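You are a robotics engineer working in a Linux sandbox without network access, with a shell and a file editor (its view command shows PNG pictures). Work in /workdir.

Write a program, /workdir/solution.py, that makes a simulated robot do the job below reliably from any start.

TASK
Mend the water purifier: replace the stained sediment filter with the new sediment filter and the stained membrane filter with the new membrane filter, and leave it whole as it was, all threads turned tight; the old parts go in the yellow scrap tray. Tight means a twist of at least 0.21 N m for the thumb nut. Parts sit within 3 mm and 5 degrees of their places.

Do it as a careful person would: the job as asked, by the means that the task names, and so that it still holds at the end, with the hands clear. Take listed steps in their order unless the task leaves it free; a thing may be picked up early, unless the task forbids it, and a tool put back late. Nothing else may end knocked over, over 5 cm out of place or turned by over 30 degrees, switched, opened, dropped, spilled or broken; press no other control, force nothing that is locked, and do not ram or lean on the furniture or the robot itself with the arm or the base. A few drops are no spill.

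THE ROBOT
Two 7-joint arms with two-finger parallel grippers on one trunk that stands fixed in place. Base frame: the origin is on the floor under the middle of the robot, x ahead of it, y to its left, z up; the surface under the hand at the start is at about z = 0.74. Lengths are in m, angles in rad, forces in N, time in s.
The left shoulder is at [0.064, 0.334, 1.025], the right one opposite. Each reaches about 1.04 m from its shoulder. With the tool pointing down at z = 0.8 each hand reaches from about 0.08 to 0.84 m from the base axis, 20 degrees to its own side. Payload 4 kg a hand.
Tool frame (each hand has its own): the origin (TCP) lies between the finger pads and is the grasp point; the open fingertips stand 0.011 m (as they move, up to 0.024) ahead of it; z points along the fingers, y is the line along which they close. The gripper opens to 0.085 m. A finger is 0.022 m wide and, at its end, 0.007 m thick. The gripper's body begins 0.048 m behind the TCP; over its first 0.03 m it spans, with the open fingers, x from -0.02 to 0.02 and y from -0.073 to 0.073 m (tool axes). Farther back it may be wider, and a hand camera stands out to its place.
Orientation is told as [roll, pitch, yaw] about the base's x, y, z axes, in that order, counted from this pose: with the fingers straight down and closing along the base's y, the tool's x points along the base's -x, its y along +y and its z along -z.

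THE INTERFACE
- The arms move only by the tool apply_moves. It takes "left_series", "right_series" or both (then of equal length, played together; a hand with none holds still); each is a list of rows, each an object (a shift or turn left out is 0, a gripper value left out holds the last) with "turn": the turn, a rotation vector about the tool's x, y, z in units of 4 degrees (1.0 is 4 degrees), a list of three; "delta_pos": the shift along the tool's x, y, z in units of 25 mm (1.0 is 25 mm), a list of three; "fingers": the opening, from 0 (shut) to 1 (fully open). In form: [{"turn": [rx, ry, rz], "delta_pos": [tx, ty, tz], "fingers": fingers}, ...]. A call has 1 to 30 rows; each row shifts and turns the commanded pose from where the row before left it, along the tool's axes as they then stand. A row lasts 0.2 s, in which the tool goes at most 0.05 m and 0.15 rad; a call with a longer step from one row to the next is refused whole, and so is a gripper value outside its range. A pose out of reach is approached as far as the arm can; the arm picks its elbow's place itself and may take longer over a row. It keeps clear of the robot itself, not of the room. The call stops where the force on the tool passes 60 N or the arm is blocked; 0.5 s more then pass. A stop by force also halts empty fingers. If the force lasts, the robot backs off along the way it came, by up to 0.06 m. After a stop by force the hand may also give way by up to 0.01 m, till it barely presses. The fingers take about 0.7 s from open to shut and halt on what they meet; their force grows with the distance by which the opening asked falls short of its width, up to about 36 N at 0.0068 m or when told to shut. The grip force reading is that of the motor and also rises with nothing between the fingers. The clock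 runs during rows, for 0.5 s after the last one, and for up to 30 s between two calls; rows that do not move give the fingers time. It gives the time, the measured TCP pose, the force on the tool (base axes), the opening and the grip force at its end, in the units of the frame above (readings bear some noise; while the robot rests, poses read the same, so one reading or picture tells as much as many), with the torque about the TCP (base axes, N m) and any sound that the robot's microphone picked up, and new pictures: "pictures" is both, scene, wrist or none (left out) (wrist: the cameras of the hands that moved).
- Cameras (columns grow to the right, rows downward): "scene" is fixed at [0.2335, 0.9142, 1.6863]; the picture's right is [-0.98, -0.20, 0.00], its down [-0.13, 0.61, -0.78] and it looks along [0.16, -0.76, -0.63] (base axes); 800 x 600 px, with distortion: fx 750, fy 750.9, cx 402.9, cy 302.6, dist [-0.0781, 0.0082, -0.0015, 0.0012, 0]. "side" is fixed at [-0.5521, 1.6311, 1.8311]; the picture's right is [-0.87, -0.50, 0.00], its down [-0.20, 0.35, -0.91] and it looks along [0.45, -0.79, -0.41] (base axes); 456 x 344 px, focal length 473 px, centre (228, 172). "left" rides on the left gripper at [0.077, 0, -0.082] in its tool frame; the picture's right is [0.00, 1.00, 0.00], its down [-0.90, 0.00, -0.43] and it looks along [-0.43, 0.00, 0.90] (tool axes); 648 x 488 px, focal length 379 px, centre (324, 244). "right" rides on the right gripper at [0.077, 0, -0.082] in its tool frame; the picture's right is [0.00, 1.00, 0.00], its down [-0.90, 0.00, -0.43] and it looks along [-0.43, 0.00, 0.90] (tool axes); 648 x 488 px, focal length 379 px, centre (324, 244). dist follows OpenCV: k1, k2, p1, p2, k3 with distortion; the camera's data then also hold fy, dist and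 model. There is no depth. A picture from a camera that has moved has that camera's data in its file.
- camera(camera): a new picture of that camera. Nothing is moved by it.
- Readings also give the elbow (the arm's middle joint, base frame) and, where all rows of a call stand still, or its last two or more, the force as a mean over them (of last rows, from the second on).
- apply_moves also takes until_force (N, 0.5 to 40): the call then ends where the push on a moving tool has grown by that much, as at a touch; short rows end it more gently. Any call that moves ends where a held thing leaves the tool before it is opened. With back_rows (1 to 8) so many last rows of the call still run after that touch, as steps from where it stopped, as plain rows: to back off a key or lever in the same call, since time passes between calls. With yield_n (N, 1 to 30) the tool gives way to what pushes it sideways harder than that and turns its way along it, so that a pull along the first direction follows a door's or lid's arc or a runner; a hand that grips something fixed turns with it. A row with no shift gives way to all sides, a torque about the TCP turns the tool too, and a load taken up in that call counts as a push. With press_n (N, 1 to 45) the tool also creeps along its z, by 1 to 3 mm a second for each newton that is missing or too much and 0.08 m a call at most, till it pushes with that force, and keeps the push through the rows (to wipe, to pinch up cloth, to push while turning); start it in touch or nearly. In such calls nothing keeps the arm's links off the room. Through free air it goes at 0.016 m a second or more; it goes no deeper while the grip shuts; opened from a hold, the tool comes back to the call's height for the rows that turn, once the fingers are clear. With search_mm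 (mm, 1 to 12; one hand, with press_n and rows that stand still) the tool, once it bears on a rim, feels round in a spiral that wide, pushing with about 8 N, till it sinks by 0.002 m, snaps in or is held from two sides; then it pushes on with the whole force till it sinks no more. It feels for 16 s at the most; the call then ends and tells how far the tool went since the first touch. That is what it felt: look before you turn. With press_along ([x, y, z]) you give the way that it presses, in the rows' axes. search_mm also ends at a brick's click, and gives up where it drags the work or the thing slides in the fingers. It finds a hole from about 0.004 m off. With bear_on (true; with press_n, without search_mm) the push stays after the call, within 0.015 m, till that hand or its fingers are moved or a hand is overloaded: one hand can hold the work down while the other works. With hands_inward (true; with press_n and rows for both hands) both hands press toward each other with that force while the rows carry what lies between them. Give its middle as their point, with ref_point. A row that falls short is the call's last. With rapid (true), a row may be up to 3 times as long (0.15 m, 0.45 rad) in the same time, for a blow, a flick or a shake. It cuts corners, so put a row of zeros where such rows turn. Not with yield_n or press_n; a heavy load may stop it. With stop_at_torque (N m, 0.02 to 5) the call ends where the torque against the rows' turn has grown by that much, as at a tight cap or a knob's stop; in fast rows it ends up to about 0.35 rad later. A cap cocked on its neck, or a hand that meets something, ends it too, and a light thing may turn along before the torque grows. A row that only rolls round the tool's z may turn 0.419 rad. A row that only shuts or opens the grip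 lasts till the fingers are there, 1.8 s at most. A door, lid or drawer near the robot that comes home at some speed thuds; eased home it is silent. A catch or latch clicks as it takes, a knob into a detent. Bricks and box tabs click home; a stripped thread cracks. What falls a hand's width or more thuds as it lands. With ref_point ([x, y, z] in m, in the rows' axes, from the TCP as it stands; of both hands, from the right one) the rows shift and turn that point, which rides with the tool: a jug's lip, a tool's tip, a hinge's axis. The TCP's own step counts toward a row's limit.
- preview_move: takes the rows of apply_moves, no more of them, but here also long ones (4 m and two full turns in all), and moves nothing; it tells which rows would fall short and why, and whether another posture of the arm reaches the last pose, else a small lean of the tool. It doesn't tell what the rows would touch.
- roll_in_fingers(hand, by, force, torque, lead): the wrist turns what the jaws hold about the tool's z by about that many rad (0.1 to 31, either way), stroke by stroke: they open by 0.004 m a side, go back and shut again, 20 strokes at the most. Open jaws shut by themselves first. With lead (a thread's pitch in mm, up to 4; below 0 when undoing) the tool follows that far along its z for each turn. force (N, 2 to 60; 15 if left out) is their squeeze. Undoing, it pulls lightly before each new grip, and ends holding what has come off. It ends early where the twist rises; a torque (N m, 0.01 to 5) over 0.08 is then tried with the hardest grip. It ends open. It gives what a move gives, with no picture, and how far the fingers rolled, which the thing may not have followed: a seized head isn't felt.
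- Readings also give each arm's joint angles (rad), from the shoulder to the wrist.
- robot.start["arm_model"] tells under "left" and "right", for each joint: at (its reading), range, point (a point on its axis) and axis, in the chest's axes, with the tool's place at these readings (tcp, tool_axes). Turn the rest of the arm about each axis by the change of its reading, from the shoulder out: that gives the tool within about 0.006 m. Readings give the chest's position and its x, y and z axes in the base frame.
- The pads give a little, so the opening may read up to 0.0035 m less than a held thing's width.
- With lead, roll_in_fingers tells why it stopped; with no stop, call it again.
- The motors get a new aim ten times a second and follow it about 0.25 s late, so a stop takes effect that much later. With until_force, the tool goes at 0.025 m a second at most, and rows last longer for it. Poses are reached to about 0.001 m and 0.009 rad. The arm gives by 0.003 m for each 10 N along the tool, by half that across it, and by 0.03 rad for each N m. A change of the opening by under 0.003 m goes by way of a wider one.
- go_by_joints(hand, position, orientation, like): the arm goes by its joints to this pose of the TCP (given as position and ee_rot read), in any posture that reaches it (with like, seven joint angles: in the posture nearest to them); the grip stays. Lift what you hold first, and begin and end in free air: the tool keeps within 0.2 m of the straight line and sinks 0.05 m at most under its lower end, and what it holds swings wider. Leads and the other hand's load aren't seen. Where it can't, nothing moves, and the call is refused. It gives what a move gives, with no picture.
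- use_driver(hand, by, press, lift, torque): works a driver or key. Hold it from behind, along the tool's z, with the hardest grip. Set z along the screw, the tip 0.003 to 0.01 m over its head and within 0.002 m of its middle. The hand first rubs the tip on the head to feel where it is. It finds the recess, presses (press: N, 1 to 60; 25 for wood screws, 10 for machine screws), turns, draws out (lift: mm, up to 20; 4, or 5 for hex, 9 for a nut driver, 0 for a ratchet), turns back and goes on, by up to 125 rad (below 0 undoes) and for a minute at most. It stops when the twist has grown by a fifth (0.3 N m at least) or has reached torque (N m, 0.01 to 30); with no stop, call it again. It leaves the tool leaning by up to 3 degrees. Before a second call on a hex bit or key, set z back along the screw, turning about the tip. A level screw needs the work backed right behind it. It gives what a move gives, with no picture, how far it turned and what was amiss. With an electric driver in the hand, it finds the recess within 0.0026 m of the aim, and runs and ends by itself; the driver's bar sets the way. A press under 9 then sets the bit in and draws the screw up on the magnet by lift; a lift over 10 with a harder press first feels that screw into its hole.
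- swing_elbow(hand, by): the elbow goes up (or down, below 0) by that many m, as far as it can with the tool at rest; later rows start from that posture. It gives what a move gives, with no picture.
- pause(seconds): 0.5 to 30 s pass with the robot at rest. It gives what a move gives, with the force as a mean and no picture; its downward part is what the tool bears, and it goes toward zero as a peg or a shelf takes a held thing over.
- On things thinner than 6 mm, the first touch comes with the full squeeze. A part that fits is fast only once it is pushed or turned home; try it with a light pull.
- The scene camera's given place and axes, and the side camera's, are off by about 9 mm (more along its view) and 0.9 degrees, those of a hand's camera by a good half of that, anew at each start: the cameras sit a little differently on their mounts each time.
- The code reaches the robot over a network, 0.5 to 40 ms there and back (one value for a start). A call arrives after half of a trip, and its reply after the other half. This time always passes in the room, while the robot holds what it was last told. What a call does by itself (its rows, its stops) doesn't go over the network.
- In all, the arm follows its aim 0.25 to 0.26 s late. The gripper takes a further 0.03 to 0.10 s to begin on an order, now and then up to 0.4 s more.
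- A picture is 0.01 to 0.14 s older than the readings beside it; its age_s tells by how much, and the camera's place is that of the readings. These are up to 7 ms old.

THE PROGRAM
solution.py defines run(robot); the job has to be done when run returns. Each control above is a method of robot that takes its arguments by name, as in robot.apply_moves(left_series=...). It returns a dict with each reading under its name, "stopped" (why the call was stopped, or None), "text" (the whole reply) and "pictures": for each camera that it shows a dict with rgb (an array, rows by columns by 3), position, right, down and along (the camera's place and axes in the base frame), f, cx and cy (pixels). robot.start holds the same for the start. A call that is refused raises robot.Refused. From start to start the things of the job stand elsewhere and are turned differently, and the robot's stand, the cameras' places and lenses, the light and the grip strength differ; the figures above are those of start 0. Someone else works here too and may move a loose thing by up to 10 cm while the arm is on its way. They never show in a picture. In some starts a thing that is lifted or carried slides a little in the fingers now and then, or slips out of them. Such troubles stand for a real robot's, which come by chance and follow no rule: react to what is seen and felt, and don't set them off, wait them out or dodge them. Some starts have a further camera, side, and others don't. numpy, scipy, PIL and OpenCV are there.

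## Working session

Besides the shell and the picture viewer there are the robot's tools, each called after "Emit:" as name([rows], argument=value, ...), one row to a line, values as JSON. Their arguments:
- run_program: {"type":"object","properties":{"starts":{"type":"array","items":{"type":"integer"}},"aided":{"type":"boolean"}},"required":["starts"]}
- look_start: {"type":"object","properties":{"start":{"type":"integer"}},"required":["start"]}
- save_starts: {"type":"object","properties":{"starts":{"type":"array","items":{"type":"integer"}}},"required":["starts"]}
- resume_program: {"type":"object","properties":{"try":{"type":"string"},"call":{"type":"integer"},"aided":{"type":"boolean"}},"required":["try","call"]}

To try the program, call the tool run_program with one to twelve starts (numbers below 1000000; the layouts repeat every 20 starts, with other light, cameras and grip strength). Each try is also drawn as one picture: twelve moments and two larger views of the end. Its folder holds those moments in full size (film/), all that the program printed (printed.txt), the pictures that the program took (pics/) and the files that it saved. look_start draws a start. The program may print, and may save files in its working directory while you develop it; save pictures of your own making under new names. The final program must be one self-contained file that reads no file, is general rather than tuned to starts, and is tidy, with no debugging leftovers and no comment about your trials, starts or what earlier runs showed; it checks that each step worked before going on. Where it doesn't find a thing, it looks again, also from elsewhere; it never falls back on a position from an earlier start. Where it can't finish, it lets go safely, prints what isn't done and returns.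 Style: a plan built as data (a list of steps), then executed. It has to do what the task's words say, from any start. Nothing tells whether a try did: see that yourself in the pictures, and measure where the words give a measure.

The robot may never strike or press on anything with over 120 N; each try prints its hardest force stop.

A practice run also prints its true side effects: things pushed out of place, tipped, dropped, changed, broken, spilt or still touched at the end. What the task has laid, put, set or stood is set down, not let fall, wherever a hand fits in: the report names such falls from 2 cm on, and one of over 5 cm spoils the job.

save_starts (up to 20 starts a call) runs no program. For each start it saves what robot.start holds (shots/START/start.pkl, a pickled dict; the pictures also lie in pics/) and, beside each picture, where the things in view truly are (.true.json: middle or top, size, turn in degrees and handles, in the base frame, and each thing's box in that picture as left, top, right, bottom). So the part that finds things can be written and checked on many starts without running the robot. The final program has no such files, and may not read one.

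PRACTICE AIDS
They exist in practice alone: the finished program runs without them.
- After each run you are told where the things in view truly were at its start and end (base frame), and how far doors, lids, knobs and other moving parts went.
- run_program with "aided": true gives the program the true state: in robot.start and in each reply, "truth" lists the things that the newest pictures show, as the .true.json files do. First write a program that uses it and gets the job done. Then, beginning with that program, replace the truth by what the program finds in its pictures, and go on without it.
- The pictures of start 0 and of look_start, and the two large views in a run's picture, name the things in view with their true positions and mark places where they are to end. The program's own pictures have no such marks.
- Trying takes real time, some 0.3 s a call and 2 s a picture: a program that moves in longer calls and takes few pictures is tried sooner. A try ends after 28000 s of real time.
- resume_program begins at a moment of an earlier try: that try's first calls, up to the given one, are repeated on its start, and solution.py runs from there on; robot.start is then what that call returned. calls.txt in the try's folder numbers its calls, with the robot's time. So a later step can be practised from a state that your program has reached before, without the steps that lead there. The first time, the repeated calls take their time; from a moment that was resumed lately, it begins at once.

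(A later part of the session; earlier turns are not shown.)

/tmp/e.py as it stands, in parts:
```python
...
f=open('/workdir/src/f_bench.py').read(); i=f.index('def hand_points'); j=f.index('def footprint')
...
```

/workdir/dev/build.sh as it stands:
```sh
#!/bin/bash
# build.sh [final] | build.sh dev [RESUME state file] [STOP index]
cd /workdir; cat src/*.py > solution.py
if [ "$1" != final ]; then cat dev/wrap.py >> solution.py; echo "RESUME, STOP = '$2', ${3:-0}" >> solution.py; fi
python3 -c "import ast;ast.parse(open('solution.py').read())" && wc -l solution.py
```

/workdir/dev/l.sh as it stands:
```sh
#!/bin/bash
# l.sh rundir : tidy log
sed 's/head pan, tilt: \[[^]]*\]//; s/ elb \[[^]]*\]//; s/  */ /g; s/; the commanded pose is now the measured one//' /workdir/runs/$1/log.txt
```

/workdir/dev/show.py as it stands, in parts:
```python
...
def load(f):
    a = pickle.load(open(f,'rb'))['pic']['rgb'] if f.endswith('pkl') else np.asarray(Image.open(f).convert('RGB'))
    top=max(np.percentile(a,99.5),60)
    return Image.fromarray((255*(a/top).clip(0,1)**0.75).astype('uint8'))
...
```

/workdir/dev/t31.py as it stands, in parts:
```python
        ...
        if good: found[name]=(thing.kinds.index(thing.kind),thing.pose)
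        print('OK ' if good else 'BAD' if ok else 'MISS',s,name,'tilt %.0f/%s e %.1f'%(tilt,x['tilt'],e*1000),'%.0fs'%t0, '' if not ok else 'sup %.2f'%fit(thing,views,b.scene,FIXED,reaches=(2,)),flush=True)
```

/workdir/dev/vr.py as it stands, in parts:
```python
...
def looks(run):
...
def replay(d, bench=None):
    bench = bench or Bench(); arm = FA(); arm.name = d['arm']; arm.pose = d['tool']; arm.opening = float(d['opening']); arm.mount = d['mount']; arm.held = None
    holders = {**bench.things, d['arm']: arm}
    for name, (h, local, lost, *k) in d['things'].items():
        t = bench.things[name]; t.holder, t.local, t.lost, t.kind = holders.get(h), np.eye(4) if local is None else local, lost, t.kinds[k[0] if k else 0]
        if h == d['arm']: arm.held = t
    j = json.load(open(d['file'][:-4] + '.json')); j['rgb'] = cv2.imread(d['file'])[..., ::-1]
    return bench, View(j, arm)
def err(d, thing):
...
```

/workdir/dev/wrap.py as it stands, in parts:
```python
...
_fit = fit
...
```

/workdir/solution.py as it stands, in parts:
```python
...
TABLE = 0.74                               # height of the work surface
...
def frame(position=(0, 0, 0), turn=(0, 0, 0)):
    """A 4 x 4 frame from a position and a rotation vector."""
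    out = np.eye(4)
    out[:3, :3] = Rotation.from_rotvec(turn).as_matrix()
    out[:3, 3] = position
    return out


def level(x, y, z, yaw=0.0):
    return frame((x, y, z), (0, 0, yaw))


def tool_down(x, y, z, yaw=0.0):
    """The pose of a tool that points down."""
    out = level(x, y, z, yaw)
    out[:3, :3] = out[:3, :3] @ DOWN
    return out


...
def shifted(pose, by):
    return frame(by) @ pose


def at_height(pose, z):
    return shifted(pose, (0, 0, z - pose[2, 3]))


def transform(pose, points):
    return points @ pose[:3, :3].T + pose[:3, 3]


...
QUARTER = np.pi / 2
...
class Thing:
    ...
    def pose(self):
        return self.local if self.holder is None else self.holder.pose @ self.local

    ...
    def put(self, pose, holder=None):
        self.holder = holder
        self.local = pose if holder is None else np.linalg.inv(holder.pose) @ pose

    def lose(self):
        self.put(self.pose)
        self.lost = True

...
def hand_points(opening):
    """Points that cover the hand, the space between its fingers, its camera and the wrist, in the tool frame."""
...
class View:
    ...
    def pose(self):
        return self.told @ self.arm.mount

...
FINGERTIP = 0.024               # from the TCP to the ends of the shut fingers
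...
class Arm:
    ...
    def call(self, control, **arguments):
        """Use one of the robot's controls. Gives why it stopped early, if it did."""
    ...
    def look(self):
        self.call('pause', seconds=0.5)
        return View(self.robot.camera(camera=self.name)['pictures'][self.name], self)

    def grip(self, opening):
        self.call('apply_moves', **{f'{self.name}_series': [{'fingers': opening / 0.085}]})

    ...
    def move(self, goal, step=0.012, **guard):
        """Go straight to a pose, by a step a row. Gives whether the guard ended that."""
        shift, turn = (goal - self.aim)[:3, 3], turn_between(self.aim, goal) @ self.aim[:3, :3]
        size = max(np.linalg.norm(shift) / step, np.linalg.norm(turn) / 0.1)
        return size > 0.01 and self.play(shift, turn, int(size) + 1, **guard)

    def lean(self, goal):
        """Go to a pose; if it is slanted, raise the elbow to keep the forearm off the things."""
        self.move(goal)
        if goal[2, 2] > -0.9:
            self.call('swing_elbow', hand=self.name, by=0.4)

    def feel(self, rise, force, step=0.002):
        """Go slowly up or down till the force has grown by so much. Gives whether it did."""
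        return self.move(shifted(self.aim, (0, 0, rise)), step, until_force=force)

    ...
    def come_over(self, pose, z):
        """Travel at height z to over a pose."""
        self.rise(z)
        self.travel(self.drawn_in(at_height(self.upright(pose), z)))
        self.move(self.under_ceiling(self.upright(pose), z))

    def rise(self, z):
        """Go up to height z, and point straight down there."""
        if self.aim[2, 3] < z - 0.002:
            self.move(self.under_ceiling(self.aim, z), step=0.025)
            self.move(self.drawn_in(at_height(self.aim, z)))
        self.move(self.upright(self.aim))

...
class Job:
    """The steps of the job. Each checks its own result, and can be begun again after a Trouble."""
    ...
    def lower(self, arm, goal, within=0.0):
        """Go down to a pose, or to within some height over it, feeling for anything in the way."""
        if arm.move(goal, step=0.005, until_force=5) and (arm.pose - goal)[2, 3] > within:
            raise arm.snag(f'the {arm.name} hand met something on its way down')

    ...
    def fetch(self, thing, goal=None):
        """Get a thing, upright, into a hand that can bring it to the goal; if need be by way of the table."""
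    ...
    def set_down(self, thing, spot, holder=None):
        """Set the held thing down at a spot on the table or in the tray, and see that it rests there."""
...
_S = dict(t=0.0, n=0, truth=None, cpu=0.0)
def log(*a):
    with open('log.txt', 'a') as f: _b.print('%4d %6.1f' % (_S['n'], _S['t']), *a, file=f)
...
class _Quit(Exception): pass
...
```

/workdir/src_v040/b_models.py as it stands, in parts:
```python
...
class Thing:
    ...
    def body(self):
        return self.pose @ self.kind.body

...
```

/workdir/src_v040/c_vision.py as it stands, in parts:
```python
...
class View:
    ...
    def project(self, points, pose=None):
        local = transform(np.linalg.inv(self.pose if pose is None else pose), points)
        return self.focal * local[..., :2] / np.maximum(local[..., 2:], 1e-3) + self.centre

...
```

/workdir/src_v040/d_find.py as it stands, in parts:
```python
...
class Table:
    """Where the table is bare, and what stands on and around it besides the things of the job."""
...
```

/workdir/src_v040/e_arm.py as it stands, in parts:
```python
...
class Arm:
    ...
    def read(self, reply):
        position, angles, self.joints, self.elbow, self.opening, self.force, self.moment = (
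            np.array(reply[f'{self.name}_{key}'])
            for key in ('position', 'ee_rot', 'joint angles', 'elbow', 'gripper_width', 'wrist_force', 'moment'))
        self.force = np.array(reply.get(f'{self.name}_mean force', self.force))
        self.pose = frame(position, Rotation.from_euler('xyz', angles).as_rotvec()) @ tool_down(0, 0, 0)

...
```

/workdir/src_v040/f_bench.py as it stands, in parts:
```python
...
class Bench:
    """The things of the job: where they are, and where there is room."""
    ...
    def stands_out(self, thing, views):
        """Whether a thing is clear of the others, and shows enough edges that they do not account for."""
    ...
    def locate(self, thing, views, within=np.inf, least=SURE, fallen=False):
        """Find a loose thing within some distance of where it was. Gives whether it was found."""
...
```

```bash
cd /workdir && echo == 1; dev/l.sh 042_start1 | awk '$2>328' | grep -v "LOOK" | awk '!/ fit / || /pipe.* sup (0.[5-9]|1)/' | cut -c1-150 | head -64; cat dev/t42.py
```

```text
== 1
 134 328.1 r joints [ 528. -37.3 1040.1] rot [0.0, 0.0, 2.85] F [0.3, -0.3, -0.4] M [0.06, 0.04, 0.02] w 0.0403
 136 329.1 fit second pipe sup 0.62 moved [ 3.4 17.7 45.4] at [ 358.4 -124.3 820.4] -66.2 err [-100.8 -108.1 79.9] 84.8 tilt 180
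 136 329.1 fit second pipe sup 0.62 moved [-4.6 -4.5 3.1] at [587.4 -47.5 908.1] -156.0 err [ 0.5 -0.5 -0.3] -0.0 tilt 0
 136 329.1 fit second pipe'' sup 0.85 moved [ 1.1 -0.7 0. ] at [461.1 -16.7 740. ] -150.7 err [ 0.1 0.3 -0.5] 0.3 tilt 180
 136 329.1 fit second pipe'' sup 0.92 moved [ 1.1 -0.8 -6.7] at [461.1 -16.8 741.3] -150.7 err [0.1 0.3 0.7] 0.3 tilt 180
 136 329.1 PRINT on purpose: lies at ([28, -79, 15], 180) kind 2 err [[0, 0, -1]]
 137 345.5 r joints [459.8 -14.9 990.2] rot [0.002, 0.0, -2.632] F [0.7, -0.1, -1.2] M [0.01, 0.06, 0.03] w 0.0403
 138 346.4 r grip [459.9 -14.9 990.2] rot [0.002, 0.0, -2.632] F [-0.3, -0.1, 0.0] M [0.01, -0.03, -0.02] w 0.0224
 140 347.4 fit second pipe'' sup 0.85 moved [ 0. -0.3 -0. ] at [461.1 -17. 740. ] -150.5 err [ 0.1 0. -0.5] 0.5 tilt 180
 141 349.0 r rows3 [449.6 2.2 990.4] rot [0.202, 0.002, -2.627] F [1.4, 0.4, 0.7] M [-0.06, 0.0, -0.01] w 0.0224
 142 354.6 r rows25 until_force=5 [449.8 3.2 867.1] rot [0.204, 0.0, -2.627] F [-0.5, 0.1, -0.3] M [0.0, 0.0, 0.0] w 0.0224
 144 355.6 fit second pipe'' sup 0.78 moved [-0. -0.3 -0. ] at [461.1 -17.2 740. ] -150.5 err [ 0.1 -0.2 -0.5] 0.5 tilt 180
 144 355.6 fit second pipe'' sup 0.80 moved [-0. 0.1 0. ] at [461.1 -17.1 740. ] -150.5 err [ 0.1 -0.1 -0.5] 0.5 tilt 180
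 145 356.5 r rows1 [449.8 3.2 867.5] rot [0.204, 0.0, -2.627] F [0.5, 0.2, 0.3] M [0.05, -0.01, -0.02] w 0.0224
 146 361.3 r rows20 until_force=5 [458.1 -14.7 770.5] rot [0.202, 0.0, -2.627] F [-0.5, 1.2, -0.8] M [-0.01, 0.02, -0.04] w 0.0224 FORCE
 147 362.4 r grip [459.3 -14.5 771.8] rot [0.204, 0.002, -2.627] F [0.5, -0.2, 1.7] M [-0.01, 0.03, -0.01] w 0.0148
 148 364.4 r rows7 until_force=12 [460.3 -14.9 802.5] rot [0.202, 0.0, -2.627] F [-0.8, 0.8, -0.2] M [0.01, 0.02, -0.03] w 0.0148
 149 366.5 r rows8 [458.5 -15.9 993.9] rot [0.204, 0.0, -2.627] F [-0.2, 0.3, -0.1] M [0.0, 0.0, -0.02] w 0.0148
 150 367.6 r rows3 [459.3 -15.2 992.9] rot [-0.002, 0.002, -2.626] F [0.2, 0.2, -0.5] M [0.01, 0.01, 0.02] w 0.0148
 151 377.0 r joints [433.4 19.8 990. ] rot [0.002, 0.0, -0.004] F [0.3, 0.5, -0.7] M [-0.01, 0.01, -0.01] w 0.0148
 154 384.9 r rows30 until_force=5 [433. 19.3 840.5] rot [0.002, 0.0, -0.004] F [-0.2, 0.1, 0.4] M [0.03, -0.01, 0.01] w 0.0148
 155 386.6 r rows6 until_force=5 [433.1 19.4 810.9] rot [0.002, 0.0, -0.004] F [1.2, 0.5, 0.6] M [0.01, -0.02, 0.01] w 0.0148
 156 390.0 r rows30 until_force=3 [432.3 19.7 773.2] rot [0.002, 0.0, -0.004] F [-0.3, 0.3, 0.8] M [0.01, 0.04, -0.05] w 0.0148 FORCE
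 157 390.9 r grip [432.2 19.7 773.1] rot [0.002, 0.002, -0.004] F [0.2, 0.5, 0.6] M [0.03, 0.03, 0.0] w 0.0322
 158 393.2 r rows9 [434. 20.4 990.8] rot [0.004, 0.0, -0.005] F [0.7, 0.8, -1.3] M [-0.03, 0.02, -0.02] w 0.0322
 160 394.2 fit second pipe'' sup 0.93 moved [-0.5 -2.1 -0. ] at [431.6 17.6 740. ] 0.0 err [ 0.6 -0.4 -0.6] 0.0 tilt 180
 161 395.2 r joints [431.3 17.3 989.5] rot [0.002, 0.002, -0.004] F [-0.4, -0.4, 0.4] M [0.07, -0.03, 0.02] w 0.0322
 162 395.9 r grip [431.5 17.3 989.8] rot [0.002, 0.0, -0.004] F [-0.2, 0.0, 0.2] M [-0.01, 0.0, 0.01] w 0.0322
 164 397.0 fit second pipe'' sup 0.93 moved [0.1 0.2 0. ] at [431.7 17.8 740. ] -0.1 err [ 0.7 -0.2 -0.6] -0.1 tilt 180
 165 402.9 r rows25 until_force=5 [431.7 17.7 867.5] rot [0.002, 0.002, -0.005] F [0.0, -0.4, 0.5] M [0.0, 0.03, -0.02] w 0.0322
 167 404.0 fit second pipe'' sup 0.88 moved [-0. -0.4 -0. ] at [431.7 17.4 740. ] -0.0 err [ 0.7 -0.6 -0.6] -0.0 tilt 180
 167 404.0 fit second pipe'' sup 0.90 moved [ 0. 0.1 -0. ] at [431.7 17.5 740. ] -0.0 err [ 0.7 -0.5 -0.6] -0.0 tilt 180
 168 404.9 r rows1 [431.6 17.7 867.4] rot [0.002, 0.0, -0.004] F [0.2, -0.2, -0.5] M [0.0, 0.01, -0.05] w 0.0322
 169 409.4 r rows20 until_force=5 [431.9 17.6 766.5] rot [0.002, 0.002, -0.005] F [0.0, -0.3, -0.3] M [0.0, 0.01, -0.01] w 0.0322
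 170 410.5 r grip [431.9 17.7 766.6] rot [0.002, 0.0, -0.005] F [0.4, 0.7, -1.1] M [0.01, 0.0, -0.03] w 0.0139
 171 412.4 r rows7 until_force=12 [432.3 16.9 798.8] rot [0.002, 0.0, -0.004] F [-0.2, -0.1, -0.3] M [0.01, 0.02, 0.0] w 0.0139
 172 414.6 r rows8 [430.8 16.6 989.9] rot [0.002, 0.002, -0.004] F [0.5, -0.4, -0.8] M [-0.02, 0.01, 0.01] w 0.0139
 173 420.1 r joints [ 562.1 -189.1 989.9] rot [-0.002, -0.002, -1.682] F [0.5, -0.3, -0.4] M [0.01, -0.02, -0.03] w 0.0139
 174 423.7 r joints [ 693.8 -394.7 989.5] rot [0.0, 0.0, -3.14] F [-0.5, -0.9, -0.6] M [0.03, -0.01, 0.04] w 0.0139
 177 428.4 r rows11 [ 694.6 -394.2 990.5] rot [1.023, 0.002, -3.14] F [-0.3, 0.0, -0.4] M [-0.03, 0.0, -0.02] w 0.0139
 178 431.3 r joints [ 694.4 -395.2 989.9] rot [1.021, 0.002, -3.142] F [-0.2, 0.2, 0.5] M [0.01, 0.02, 0.02] w 0.0139 right hand out of reach, approac
 179 437.8 r rows30 until_force=5 [ 695. -396.7 841.6] rot [1.021, 0.002, -3.142] F [0.5, 0.0, -0.3] M [0.0, 0.01, 0.0] w 0.0139
 180 440.1 r rows9 until_force=5 [ 693.5 -394. 798.7] rot [1.019, 0.004, -3.14] F [-0.7, -0.8, 0.5] M [0.09, -0.12, 0.06] w 0.0139
 181 442.1 r rows30 until_force=3 [ 693.7 -394.7 780.3] rot [1.021, 0.0, -3.139] F [0.0, 0.2, 0.8] M [0.03, 0.02, -0.04] w 0.0139 FORCE
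 181 442.1 PRINT fumble: the second pipe met something on its way down
 182 444.4 r rows9 [ 692.4 -396.2 990.6] rot [1.021, 0.0, -3.141] F [0.5, -0.6, 0.1] M [0.0, 0.03, -0.01] w 0.0139
 183 447.3 r rows11 [ 693.6 -394.9 991.3] rot [0.0, 0.0, -3.14] F [-0.5, 0.2, 0.2] M [0.0, -0.01, 0.02] w 0.0139
 184 451.6 r joints [ 518. -194. 990.5] rot [0.003, -0.002, 2.562] F [0.7, -0.1, -0.2] M [0.0, -0.03, -0.01] w 0.0139
 185 456.1 r joints [341.9 6.8 990.1] rot [0.002, 0.002, 1.832] F [-0.9, -0.1, 0.0] M [0.01, 0.01, -0.01] w 0.0139
 188 460.4 r rows11 [342.3 6.5 989.9] rot [0.846, 0.002, 1.832] F [0.2, -0.2, 0.7] M [-0.01, -0.04, 0.01] w 0.0139 right hand out of reach, approached
 188 460.4 PRINT fumble: the right arm fell short
 189 462.8 r rows9 [342.5 6.8 989.8] rot [0.0, -0.005, 1.833] F [0.2, -0.2, -0.7] M [0.0, -0.02, 0.02] w 0.0139
 190 471.6 r joints [351.8 -27.4 990.3] rot [0.0, 0.0, -2.62] F [-0.1, -0.8, 0.6] M [-0.01, 0.03, 0.01] w 0.0139
 193 475.8 r rows11 [352.8 -27.3 990.1] rot [1.026, -0.002, -2.618] F [-0.1, -1.1, 1.2] M [-0.02, -0.01, -0.03] w 0.0139
 194 477.1 r joints [352.5 -27.1 990.1] rot [1.023, -0.002, -2.616] F [-0.7, -0.1, 0.4] M [0.0, 0.01, -0.02] w 0.0139 right hand out of reach, approac
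 195 483.9 r rows30 until_force=5 [352.4 -26.6 843. ] rot [1.021, 0.0, -2.616] F [0.3, -0.9, -0.1] M [0.03, 0.01, 0.02] w 0.0139 FORCE
 195 483.9 PRINT fumble: the right hand met something on its way down
 196 485.6 r rows6 [351.8 -27.2 988.7] rot [1.023, -0.002, -2.616] F [0.0, 0.7, -1.0] M [-0.03, -0.03, 0.01] w 0.0139
 197 488.3 r rows11 [352.5 -27.5 990.5] rot [0.001, 0.0, -2.616] F [-0.3, -0.9, -0.3] M [-0.02, -0.05, 0.03] w 0.0139
 198 491.8 r joints [ 534.3 -211.6 990.5] rot [0.0, 0.0, -2.974] F [0.3, 0.1, -1.5] M [0.0, 0.0, 0.02] w 0.0139
 199 493.4 r joints [ 625.4 -303.4 989.9] rot [0.002, 0.002, -3.04] F [0.2, 0.0, 0.1] M [0.02, -0.04, -0.01] w 0.0139
 200 495.6 r joints [ 716.3 -395.2 990. ] rot [0.0, 0.0, -2.881] F [-1.3, 0.2, 0.6] M [0.05, -0.01, 0.03] w 0.0001 heard: thud
 200 495.6 PRINT fumble: the second pipe slipped out of the fingers
 200 495.6 END cpu 101
exec(open('/workdir/dev/vr.py').read())
ims=[]
for a in sys.argv[1:]:
    run,n,*name=a.split(':'); d=looks(run)[int(n)]; B,v=replay(d); t=B.things[name[0]] if name else B.base
    print(fit(t,[v],B.scene), np.degrees(heading(t.pose)))
    P,N,S=v.expected_edges([t]+[o for o in B.scene if o.holder is t],B.scene); px,c=v.found_edges(P,N,S,2,t.kind.faint); e=v.project(P)
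    im=cv2.resize(cv2.imread(d['file']),None,fx=1.5,fy=1.5)
    for p,q,k in zip(e,px,c):
        ok=min(k,1)*(np.linalg.norm(p-q)<1.5); cv2.circle(im,tuple(np.round((p+.5)*1.5-.5).astype(int)),1,(0,int(255*ok),int(255*(1-ok))),-1)
    ims.append(im)
cv2.imwrite('/workdir/pics/m1.png',np.hstack(ims))
```

View /workdir/runs/042_start1/film.png

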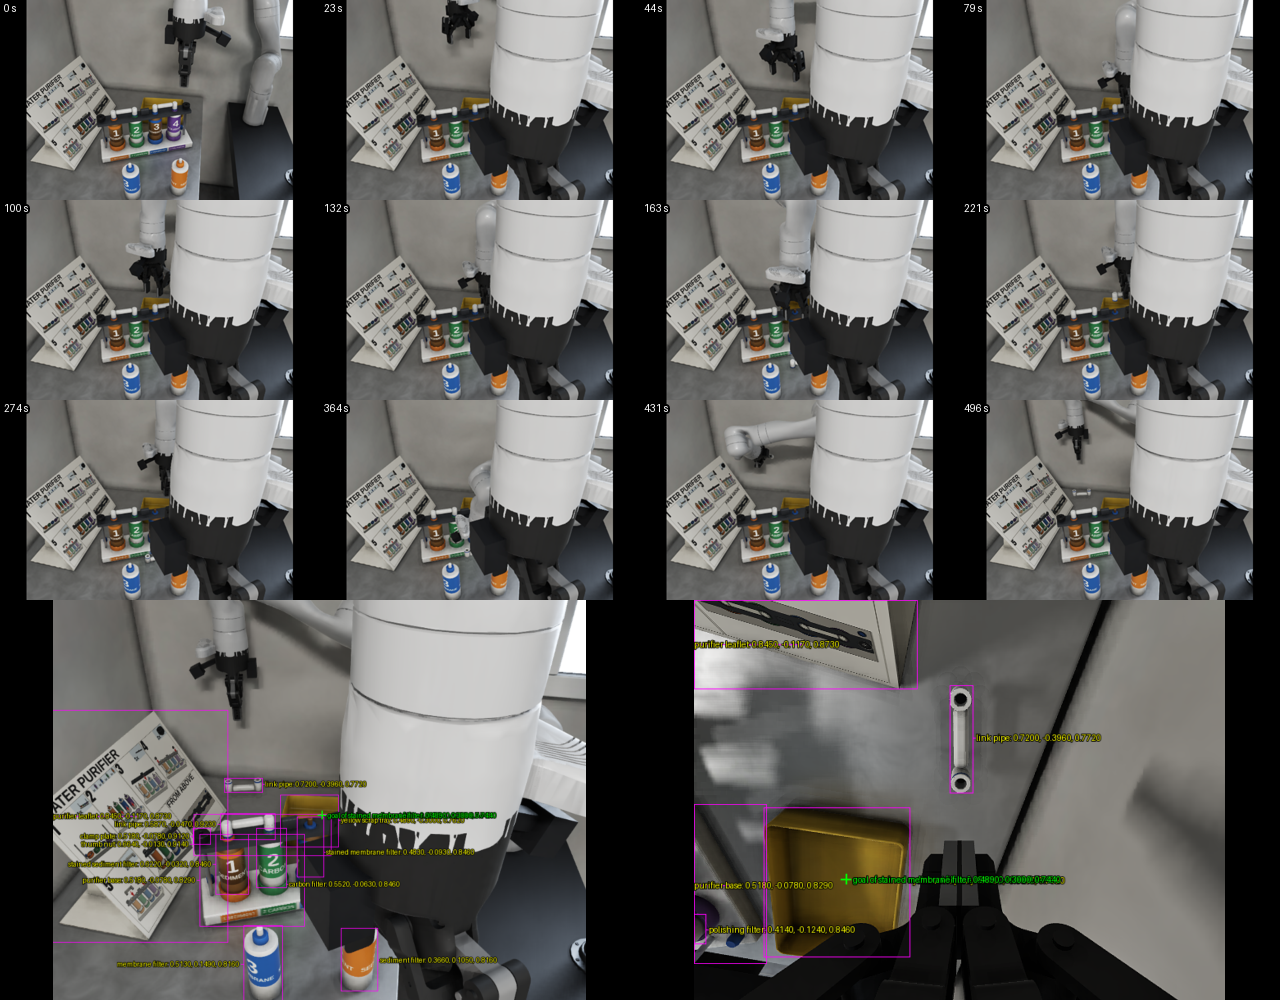

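```bash
cd /workdir && cat dev/vr.py; python3 - <<'EOF'
import cv2,glob,numpy as np
def near(run,n):
    fs=sorted(glob.glob(f'runs/{run}/pics/*.png'),key=lambda f:abs(int(f.split('/')[-1].split('_')[0])-n)); return cv2.imread(fs[0])
ims=[near('042_start1',176),near('042_start2',198),near('042_start9',238),near('042_start7',70)]
cv2.imwrite('pics/m1.png',np.vstack([np.hstack(ims[:2]),np.hstack(ims[2:])]))
EOF
```

```text
# replay of logged views
import sys, pickle, json, glob
exec(''.join(open('/workdir/src/'+f).read() for f in sorted(__import__('os').listdir('/workdir/src'))))
exec('def draw' + open('/workdir/dev/vt.py').read().split('def draw')[1].split('def calibrated')[0])
np.set_printoptions(suppress=True, linewidth=200, precision=1)
class FA(Arm):
    def __init__(s): pass
def looks(run):
    L = {}
    with open(f'/workdir/runs/{run}/views.pkl', 'rb') as f:
        while True:
            try: d = pickle.load(f)
            except EOFError: break
            L[d['n']] = d
    for d, p in zip(L.values(), sorted([p for p in glob.glob(f'/workdir/runs/{run}/pics/*.png') if '/000_' not in p], key=lambda p: int(p.split('/')[-1].split('_')[0]))): d['file'] = p
    return L
def replay(d, bench=None):
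    bench = bench or Bench(); arm = FA(); arm.name = d['arm']; arm.pose = d['tool']; arm.opening = float(d['opening']); arm.mount = d['mount']; arm.held = None
    holders = {**bench.things, d['arm']: arm}
    for name, (h, local, lost, *k) in d['things'].items():
        t = bench.things[name]; t.holder, t.local, t.lost, t.kind = holders.get(h), np.eye(4) if local is None else local, lost, t.kinds[k[0] if k else 0]
        if h == d['arm']: arm.held = t
    j = json.load(open(d['file'][:-4] + '.json')); j['rgb'] = cv2.imread(d['file'])[..., ::-1]
    return bench, View(j, arm)
def err(d, thing):
    name = {'purifier': 'purifier base', 'scrap tray': 'scrap'}.get(thing.name, thing.name.replace('new ', ''))
    name = 'thumb nut' if 'nut' in name else 'link pipe' if 'pipe' in name else name
    c = thing.middle
    xs = [x for x in d['truth'] if x['name'] == name]
    if not xs: return np.full(3, np.nan)
    x = min(xs, key=lambda x: np.linalg.norm(np.array(x.get('centre', x.get('top'))) - c))
    return (c - x.get('centre', x.get('top'))) * 1000
```

View /workdir/pics/m1.png

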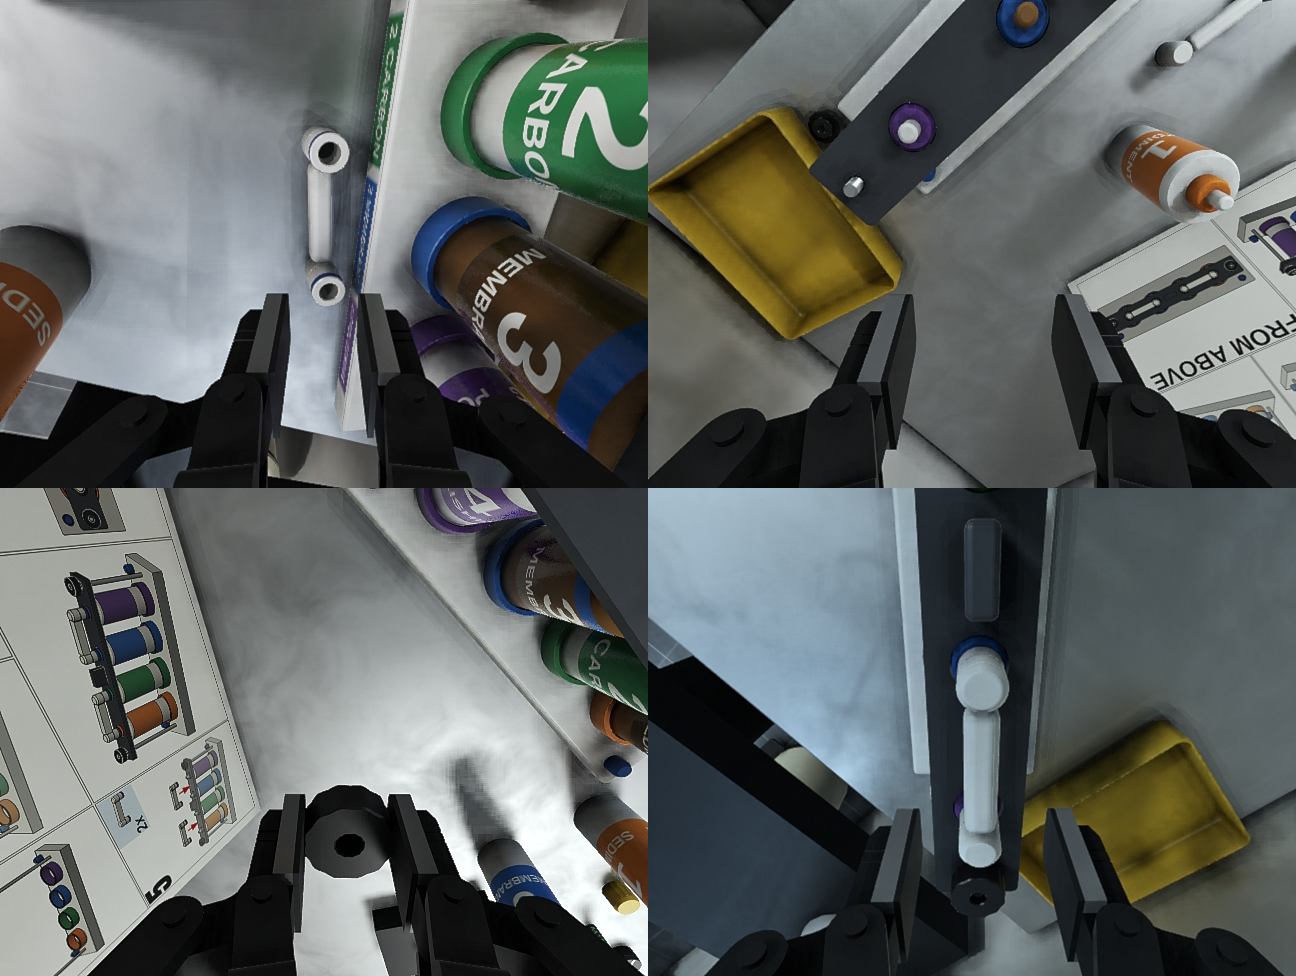

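```bash
cd /workdir && cat > dev/x14.py <<'EOF'
def outline(self):
    arm = self.arms[0]
    for name, angles, yaw in (('roll', (0.0, .5, .75, .9, 1.02, 1.15), np.pi), ('pitch', (.7, 1.0, 1.2), -QUARTER)):
        arm.come_over(tool_down(.35, -.26, 1, yaw), 1.0)
        for a in angles:
            def T(z): return frame((.35, -.26, z), (-a, 0, 0)) @ tool_down(0, 0, 0, yaw)
            for w in (0.014, 0.056)[:2 if name == 'roll' else 1]:
                arm.grip(w); arm.lean(T(arm.aim[2, 3])); self.lower(arm, T(.8))
                arm.feel(-0.06, force=3, step=0.002)
                print('on purpose', name, a, w, 'touch %.1f' % ((arm.pose[2, 3] - TABLE) * 1000), 'model %.1f' % (-1000 * transform(T(0), hand_points(w))[:, 2].min()))
                arm.move(T(.81))
        arm.rise(1.0)
def drag(self, thing, yaw, lean, force):
    arm = self.fetch(thing); st = level(.35, -.22, TABLE, yaw); self.set_down(thing, st)
    top = thing.pose[:3, 3] + (0, 0, thing.kind.top)
    def T(back): return frame(top, (-lean, 0, 0)) @ tool_down(0, 0, FINGERTIP + back, -QUARTER) @ frame((0.011 * (lean > 0) * -1, 0, 0))
    arm.come_over(T(.05), 1.0); arm.grip(0); arm.move(at_height(T(0), arm.aim[2, 3])); self.lower(arm, shifted(T(0), (0, 0, .02)))
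    arm.feel(-.04, force=force); z = arm.pose[2, 3] - T(0)[2, 3]
    rows = [dict(delta_pos=(np.array([0, .002, 0]) @ arm.aim[:3, :3] / .025).tolist())] * 25
    arm.call('apply_moves', right_series=rows, press_n=force, press_along=(np.array([0, 0, -1.]) @ arm.aim[:3, :3]).tolist()); arm.aim = arm.pose; F = arm.force; dz = arm.pose[2, 3] - T(0)[2, 3]
    arm.rise(1.0); arm.look()
    name = 'thumb nut' if 'nut' in thing.name else 'link pipe'
    x = min([x for x in _S['truth'] if x['name'] == name], key=lambda x: x['centre'][2])
    print('on purpose drag', thing.name, yaw, lean, force, 'z %.1f %.1f' % (z * 1000, dz * 1000), F, (x['centre'] - thing.middle) * 1000, x['tilt'], x['yaw'])
    if x['tilt'] < 10: thing.put(level(*x['centre'][:2], TABLE, np.radians(x['yaw'])))
    else: thing.lose()
P, Q, N = 'first pipe', 'second pipe', 'second nut'
PLAN = [(Job.survey,), (outline,), (drag, Q, -QUARTER, 0, 3), (drag, Q, -QUARTER, 0.6, 3), (Job.scrap, Q), (Job.unscrew, N), (drag, N, -QUARTER, 0, 3), (drag, N, -QUARTER, .6, 3), (drag, N, -QUARTER, .6, 1.5), (Job.scrap, N), (drag, P, np.pi, .6, 2), (Job.lay_aside, P)]
MAXN = 520
def print(*a):
    log('PRINT', *a); _b.print('%.0f' % _S['t'], *a); _S['bad'] = _S.get('bad', 0) + ('purpose' not in a[0])
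    if _S['bad'] > 3: raise _Quit()
EOF
dev/build.sh dev && cat dev/x14.py >> solution.py && python3 -c "import solution"
```

```text
1696 solution.py
```

Emit:
run_program(starts=[15], aided=true)

```text
start 15: the program ran to its end; ended at 1015 s after 520 calls; force stops 0; side effects: none; picture: runs/043_start15/film.png
truly, at the start (base frame, m): purifier base middle [0.513, -0.142, 0.829], turned -99.0 degrees; sediment filter middle [0.396, 0.141, 0.816], turned -132.0 degrees; carbon filter middle [0.519, -0.104, 0.846], turned -99.0 degrees; membrane filter middle [0.528, 0.111, 0.816], turned 20.0 degrees; polishing filter middle [0.496, -0.254, 0.846], turned -99.0 degrees; clamp plate middle [0.513, -0.142, 0.912], turned -99.0 degrees; link pipe middle [0.524, -0.066, 0.923], turned -99.0 degrees; link pipe middle [0.502, -0.217, 0.923], turned -99.0 degrees; thumb nut middle [0.537, 0.017, 0.914], turned -99.0 degrees; thumb nut middle [0.489, -0.3, 0.914], turned -99.0 degrees; stained sediment filter middle [0.53, -0.029, 0.846], turned -99.0 degrees; stained membrane filter middle [0.507, -0.179, 0.846], turned -99.0 degrees; scrap top [0.375, -0.441, 0.744], turned -94.0 degrees; blue lock grip middle [0.425, 0.24, 0.752], turned -90.0 degrees; yellow scrap tray middle [0.375, -0.441, 0.762], turned -94.0 degrees; black can cover middle [0.55, 0.255, 0.762], turned -90.0 degrees
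truly, at the end (base frame, m): purifier base middle [0.513, -0.142, 0.829], turned -99.0 degrees; sediment filter middle [0.396, 0.141, 0.816], turned -132.0 degrees; carbon filter middle [0.519, -0.104, 0.846], turned -99.0 degrees; membrane filter middle [0.528, 0.111, 0.816], turned 20.0 degrees; polishing filter middle [0.496, -0.254, 0.846], turned -99.0 degrees; clamp plate middle [0.513, -0.142, 0.912], turned -99.0 degrees; link pipe middle [0.351, -0.137, 0.755], turned 24.0 degrees; link pipe middle [0.327, -0.436, 0.759], turned -135.0 degrees; thumb nut middle [0.537, 0.017, 0.914], turned -99.0 degrees; thumb nut middle [0.423, -0.444, 0.753], turned -89.0 degrees; stained sediment filter middle [0.53, -0.029, 0.846], turned -99.0 degrees; stained membrane filter middle [0.507, -0.179, 0.846], turned -99.0 degrees; scrap top [0.375, -0.441, 0.744], turned -94.0 degrees; orange gas can middle [0.41, 0.375, 0.805], turned -90.0 degrees; green battery middle [0.355, 0.31, 0.765], turned -90.0 degrees; blue lock grip middle [0.425, 0.24, 0.752], turned -90.0 degrees
88 on purpose roll 0.0 0.014 touch 24.1 model 24.0
97 on purpose roll 0.0 0.056 touch 19.6 model 24.0
110 on purpose roll 0.5 0.014 touch 27.1 model 29.7
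118 on purpose roll 0.5 0.056 touch 33.2 model 39.8
129 on purpose roll 0.75 0.014 touch 26.5 model 29.8
136 on purpose roll 0.75 0.056 touch 37.1 model 44.1
147 on purpose roll 0.9 0.014 touch 25.9 model 29.0
155 on purpose roll 0.9 0.056 touch 39.6 model 45.5
165 on purpose roll 1.02 0.014 touch 25.5 model 29.6
172 on purpose roll 1.02 0.056 touch 41.1 model 45.8
182 on purpose roll 1.15 0.014 touch 31.2 model 38.5
189 on purpose roll 1.15 0.056 touch 42.2 model 49.3
222 on purpose pitch 0.7 0.014 touch 25.6 model 28.8
232 on purpose pitch 1.0 0.014 touch 27.7 model 62.8
239 on purpose pitch 1.2 0.014 touch 51.4 model 82.6
302 on purpose drag second pipe -1.5707963267948966 0 3 z 0.7 0.9 [ 0.2 -1.   3.5] [ 0.2 47.2  0.5] 0 -90.0
371 on purpose drag second pipe -1.5707963267948966 0.6 3 z 0.6 0.7 [ 1.3 -0.8  2.3] [-0.4 49.4  0.5] 0 -90.0
607 on purpose drag second nut -1.5707963267948966 0 3 z 0.3 0.2 [-0.6  0.6  1.6] [ 1.1 39.4  0.3] 0 -23.0
675 on purpose drag second nut -1.5707963267948966 0.6 3 z 0.2 -11.7 [ 0.  -1.  -0.3] [ 0.2 10.9  0.3] 0 -27.0
744 on purpose drag second nut -1.5707963267948966 0.6 1.5 z 0.4 -9.3 [ 0.4 -0.1 -0.4] [-0.5 -0.1  0.3] 0 -29.0
858 on purpose drag first pipe 3.141592653589793 0.6 2 z 0.6 -7.8 [-0.6 -0.3 -1.1] [ 0.7 10.9 -5.5] 90 180.0
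998 lay_aside: the first pipe is not where it was set down
```

```bash
cd /workdir && cat > dev/t46.py <<'EOF'
exec(open('/workdir/dev/vr.py').read())
ims=[]
for s in (0,1,7):
    st=pickle.load(open(f'shots/{s}/start.pkl','rb')); p=st['pictures']['scene']; im=cv2.resize(p['rgb'][...,::-1],None,fx=3,fy=3,interpolation=cv2.INTER_CUBIC)
    im=(255*(im/255)**.6).astype(np.uint8)
    R=np.array([p['right'],p['down'],p['along']]); K=np.array([[p['f'],0,p['cx']],[0,p.get('fy',p['f']),p['cy']],[0,0,1]])
    T=frame(st['right_position'])@tool_down(0,0,0)
    P=(transform(T,hand_points(.085))-p['position'])@R.T
    px=cv2.projectPoints(P,np.zeros(3),np.zeros(3),K,np.array(p.get('dist',[0]*5),float))[0][:,0]*3
    for q in px: cv2.circle(im,tuple(q.astype(int)),2,(0,0,255),-1)
    c=px[:21].mean(0).astype(int); im=np.pad(im,((900,0),(300,300),(0,0))); ims.append(im[c[1]+900-700:c[1]+900+80,c[0]+300-220:c[0]+300+220])
cv2.imwrite('pics/m1.png',np.hstack(ims))
EOF
python3 dev/t46.py; dev/l.sh 043_start15 | awk '$2>960' | grep -v "LOOK" | awk '!/ fit / || /pipe.* sup (0.[5-9]|1)/' | cut -c1-150 | head -24
```

```text
 499 961.8 r rows8 [405.4 -51.2 990.7] rot [-0.002, -0.002, -1.313] F [0.3, 0.2, -0.6] M [-0.03, 0.01, 0.0] w 0.014
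 500 967.5 r joints [ 354.1 -139.8 990.3] rot [0.0, -0.002, -2.616] F [-0.2, -0.2, 0.1] M [-0.03, -0.01, 0.02] w 0.014
 503 972.5 r rows12 [ 354.1 -138.9 990. ] rot [1.133, 0.0, -2.618] F [0.0, -1.5, -0.6] M [0.03, 0.02, 0.01] w 0.014
 504 974.3 r joints [ 354.2 -139.9 990.1] rot [1.129, 0.0, -2.62] F [0.1, -0.7, 0.1] M [-0.02, 0.0, -0.02] w 0.014 right hand out of reach, approached
 505 980.9 r rows30 until_force=5 [ 355.3 -140.7 843.5] rot [1.131, 0.0, -2.62] F [0.2, 0.7, 0.4] M [-0.02, 0.03, -0.01] w 0.014
 506 982.8 r rows7 until_force=5 [ 355.1 -139.9 809.1] rot [1.131, 0.0, -2.618] F [0.2, -0.1, -0.4] M [0.0, 0.0, -0.04] w 0.014
 507 986.3 r rows30 until_force=3 [ 354.9 -140.5 772.5] rot [1.129, 0.0, -2.618] F [0.8, 1.2, 0.6] M [-0.04, -0.01, -0.01] w 0.014 FORCE
 508 987.2 r grip [ 354.9 -140.5 772.5] rot [1.129, 0.0, -2.618] F [-0.1, 0.2, -0.4] M [0.01, 0.0, -0.01] w 0.0189
 509 992.0 r rows21 [ 334.5 -104.7 773.2] rot [1.129, 0.0, -2.618] F [-0.4, -0.2, 0.0] M [0.01, 0.03, -0.02] w 0.0189
 510 994.3 r rows9 [ 334.1 -106.1 991.7] rot [1.126, 0.0, -2.618] F [-0.3, 0.4, -0.5] M [0.03, 0.01, 0.04] w 0.0189
 511 997.2 r rows12 [ 334.3 -104.8 991.1] rot [0.003, 0.002, -2.618] F [0.0, 0.4, -0.4] M [0.03, 0.01, -0.02] w 0.0189
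 513 998.3 PRINT lay_aside: the first pipe is not where it was set down
 514 999.3 r grip [ 334.3 -104.7 991.1] rot [0.005, 0.002, -2.618] F [-0.9, -0.6, 0.3] M [-0.01, 0.0, 0.02] w 0.0317
 515 1007.6 r joints [ 297. -124. 1040.1] rot [-0.003, 0.0, -0.348] F [-0.6, -0.1, -0.2] M [0.0, -0.01, 0.0] w 0.0317
 518 1014.3 r joints [ 388.6 -82.1 1039.8] rot [-0.002, -0.005, -1.944] F [-0.2, -0.7, -0.5] M [0.03, -0.05, -0.02] w 0.0317
 521 1015.4 END cpu 39
```

View /workdir/pics/m1.png

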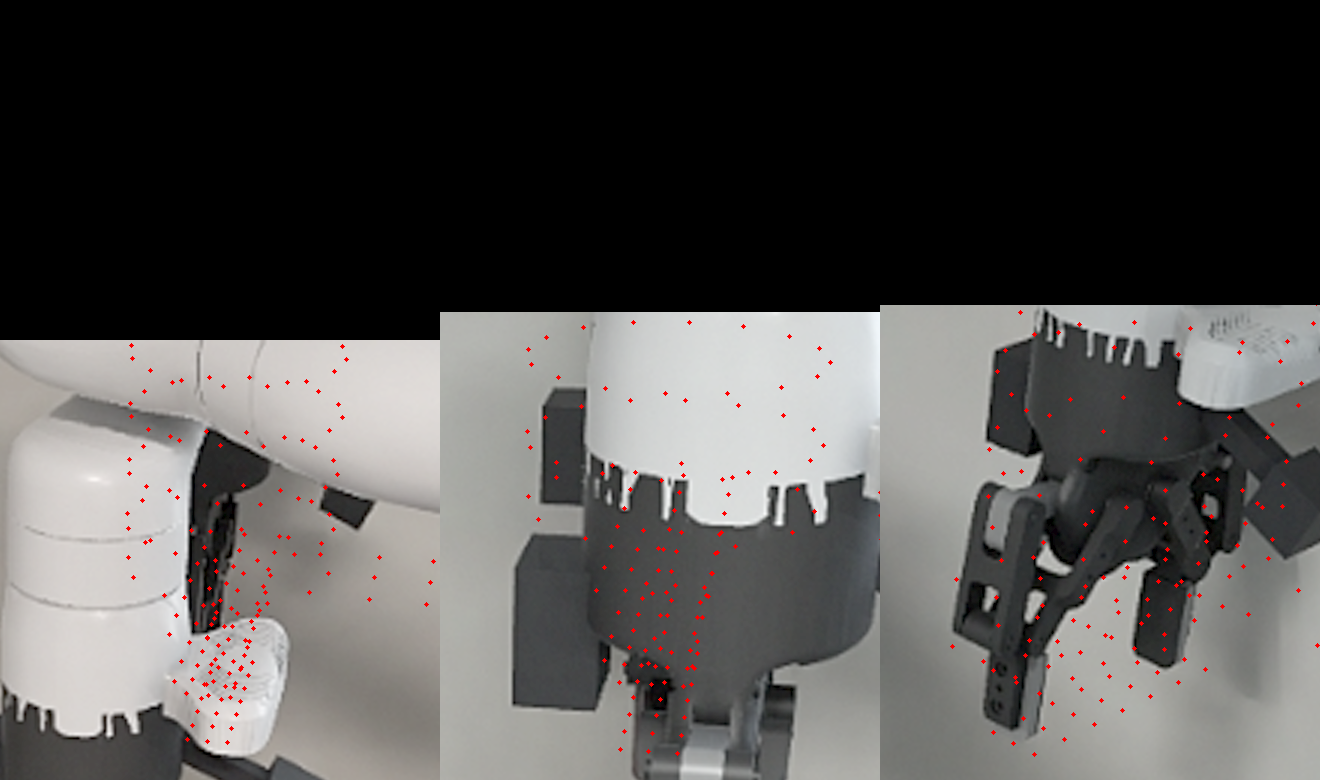

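```bash
cd /workdir && for s in 7 14 4 3; do echo == $s; dev/l.sh 042_start$s | grep -B1 "PRINT.*\(met some\|short\)" | grep -v "PRINT\|^--" | cut -c1-100; done; dev/l.sh 042_start2 | grep "^ 198 \|^ 221 " | cut -c1-110 | head -8; cat > dev/t47.py <<'EOF'
exec(open('/workdir/dev/vr.py').read())
run, name, *ns = sys.argv[1:]
L = looks(run); print([n for n in L if n >= int(ns[0]) - 10][:12]); B = Bench(); views = [replay(L[int(n)], B)[1] for n in ns]
st = pickle.load(open(f'/workdir/runs/{run}/state01.pkl', 'rb')); B.table = Table.__new__(Table); vars(B.table).update(st['table'])
t = B.things[name]; _fit = fit
def fit(thing, views, scene, *a, **k):
    s = _fit(thing, views, scene, *a, **k)
    if s > .3 or np.linalg.norm(err(L[int(ns[-1])], thing)) < 15 if L[int(ns[-1])]['truth'] else s > .4: print(thing.kinds.index(thing.kind), '%.2f' % s, thing.middle * 1000, 'tilt %.0f' % np.degrees(np.arccos(min(1, thing.body[2, 2]))), B.stands_out(thing, views), err(L[int(ns[-1])], thing) if L[int(ns[-1])]['truth'] else '')
    return s
print(B.locate(t, views, .2, fallen=True), t.kinds.index(t.kind), t.middle * 1000)
ims = []
for n, v in zip(ns, views):
    c = v.project(t.middle).astype(int); im = np.pad(cv2.imread(L[int(n)]['file']), ((70, 70), (70, 70), (0, 0)))[c[1]:c[1] + 140, c[0]:c[0] + 140]
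    ims.append(cv2.resize((255 * (im / 255) ** .6).astype(np.uint8), None, fx=3, fy=3, interpolation=cv2.INTER_CUBIC))
cv2.imwrite(f'/workdir/pics/m_{run}.png', np.hstack(ims))
EOF
export OMP_NUM_THREADS=1; dev/l.sh 042_start9 | awk '$2>504 && $2<530' | grep LOOK
```

```text
== 7
 85 195.4 r rows9 until_force=5 [ 483.2 -193.6 830.9] rot [-0.36, 0.007, -2.134] F [0.8, 0.1, -0.8] 
 92 215.8 r rows29 until_force=5 [ 471.5 -187.4 927.5] rot [-0.002, 0.002, 1.004] F [-0.9, -1.2, 1.6
 103 241.7 r rows10 until_force=5 [ 484.4 -193.1 830.2] rot [-0.351, 0.007, -2.133] F [0.3, 0.0, 0.0
 110 262.0 r rows29 until_force=5 [ 471. -185.7 927.2] rot [0.003, -0.002, 0.998] F [-0.2, -0.4, 0.8
== 14
 56 139.9 r rows29 until_force=5 [520.5 -85.5 925.2] rot [-0.002, -0.002, -1.016] F [0.1, 0.4, 0.4] 
 62 156.9 r rows8 [538.1 -74.1 990.1] rot [0.419, 0.011, 2.119] F [-0.3, -0.5, 0.8] M [0.0, 0.03, 0.
 68 176.2 r rows29 until_force=5 [518.2 -85.9 927.2] rot [-0.003, -0.003, -1.019] F [-1.6, -0.3, 1.3
 74 194.4 r rows29 until_force=5 [519. -85.3 926.7] rot [0.001, -0.002, 2.147] F [0.0, 0.4, 1.0] M [
== 4
 136 301.7 r rows30 until_force=5 [ 395.9 -174.1 888.9] rot [-0.002, 0.004, -2.297] F [-0.3, 0.6, 1.
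 143 322.6 r rows30 until_force=5 [ 396.6 -173.3 889. ] rot [-0.001, 0.002, 0.843] F [-0.3, 0.0, 2.0
 150 343.9 r rows30 until_force=5 [ 389.3 -165.1 900.2] rot [0.197, 0.002, -2.299] F [0.3, -0.1, 1.7
 158 366.4 r rows30 until_force=5 [ 406.2 -180.7 878.2] rot [0.203, 0.004, 0.839] F [-0.4, -0.8, 1.6
== 3
 314 629.4 r rows20 until_force=5 [ 690.7 -334.4 864.7] rot [0.0, 0.003, -0.557] F [0.6, 0.0, -0.5] 
 326 658.3 r rows20 until_force=5 [ 690. -334.1 855.2] rot [-0.002, -0.002, 2.583] F [-0.6, 0.4, 0.0
 338 688.4 r rows20 until_force=5 [ 690.9 -333.5 824.2] rot [-0.001, 0.004, -0.555] F [-0.8, 0.3, -0
 475 1031.6 r rows10 until_force=5 [297.2 -28.5 898.7] rot [-0.003, -0.006, -1.478] F [0.4, 0.4, 1.5
 483 1056.3 r rows10 until_force=5 [297.6 -28.7 898.9] rot [0.002, 0.0, 1.66] F [0.4, -0.4, 1.1] M [
 491 1081.2 r rows10 until_force=5 [297.5 -29.1 899. ] rot [-0.001, -0.002, -1.478] F [0.1, -0.2, 1.
 500 1106.5 r rows10 until_force=5 [272.9 -20.8 917.2] rot [-0.202, 0.106, 1.655] F [0.5, -1.3, 1.4]
 198 349.0 LOOK right 
 198 349.0 fit second nut sup 0.00 moved [0. 0. 0.] at [ 384.7 -273.5 740. ] -95.1 err [ 1.7 -1.5 -0.3] 0.0 ti
 198 349.0 fit second nut sup 0.00 moved [-3.4 -6.2 -0. ] at [ 384.6 -274.2 740. ] -95.1 err [ 1.6 -2.2 -0.3] 
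 198 349.0 fit second nut sup 0.00 moved [0. 0. 0.] at [ 355. -301. 740.] -95.1 err [-28. -29. -0.2] 0.0 tilt 
 198 349.0 fit second nut sup 0.00 moved [0. 0. 0.] at [ 352. -322. 740.] -95.1 err [-31. -50. -0.2] 0.0 tilt 
 198 349.0 fit second nut sup 0.00 moved [ 7.8 -2. -0. ] at [ 347.8 -357. 740. ] -95.1 err [-35.2 -85. -0.3] 0
 198 349.0 PRINT fumble: the second nut is not where it was
 221 419.5 LOOK right 
 238 509.7 LOOK right 
 241 516.1 LOOK right 
 244 521.5 LOOK right 
```

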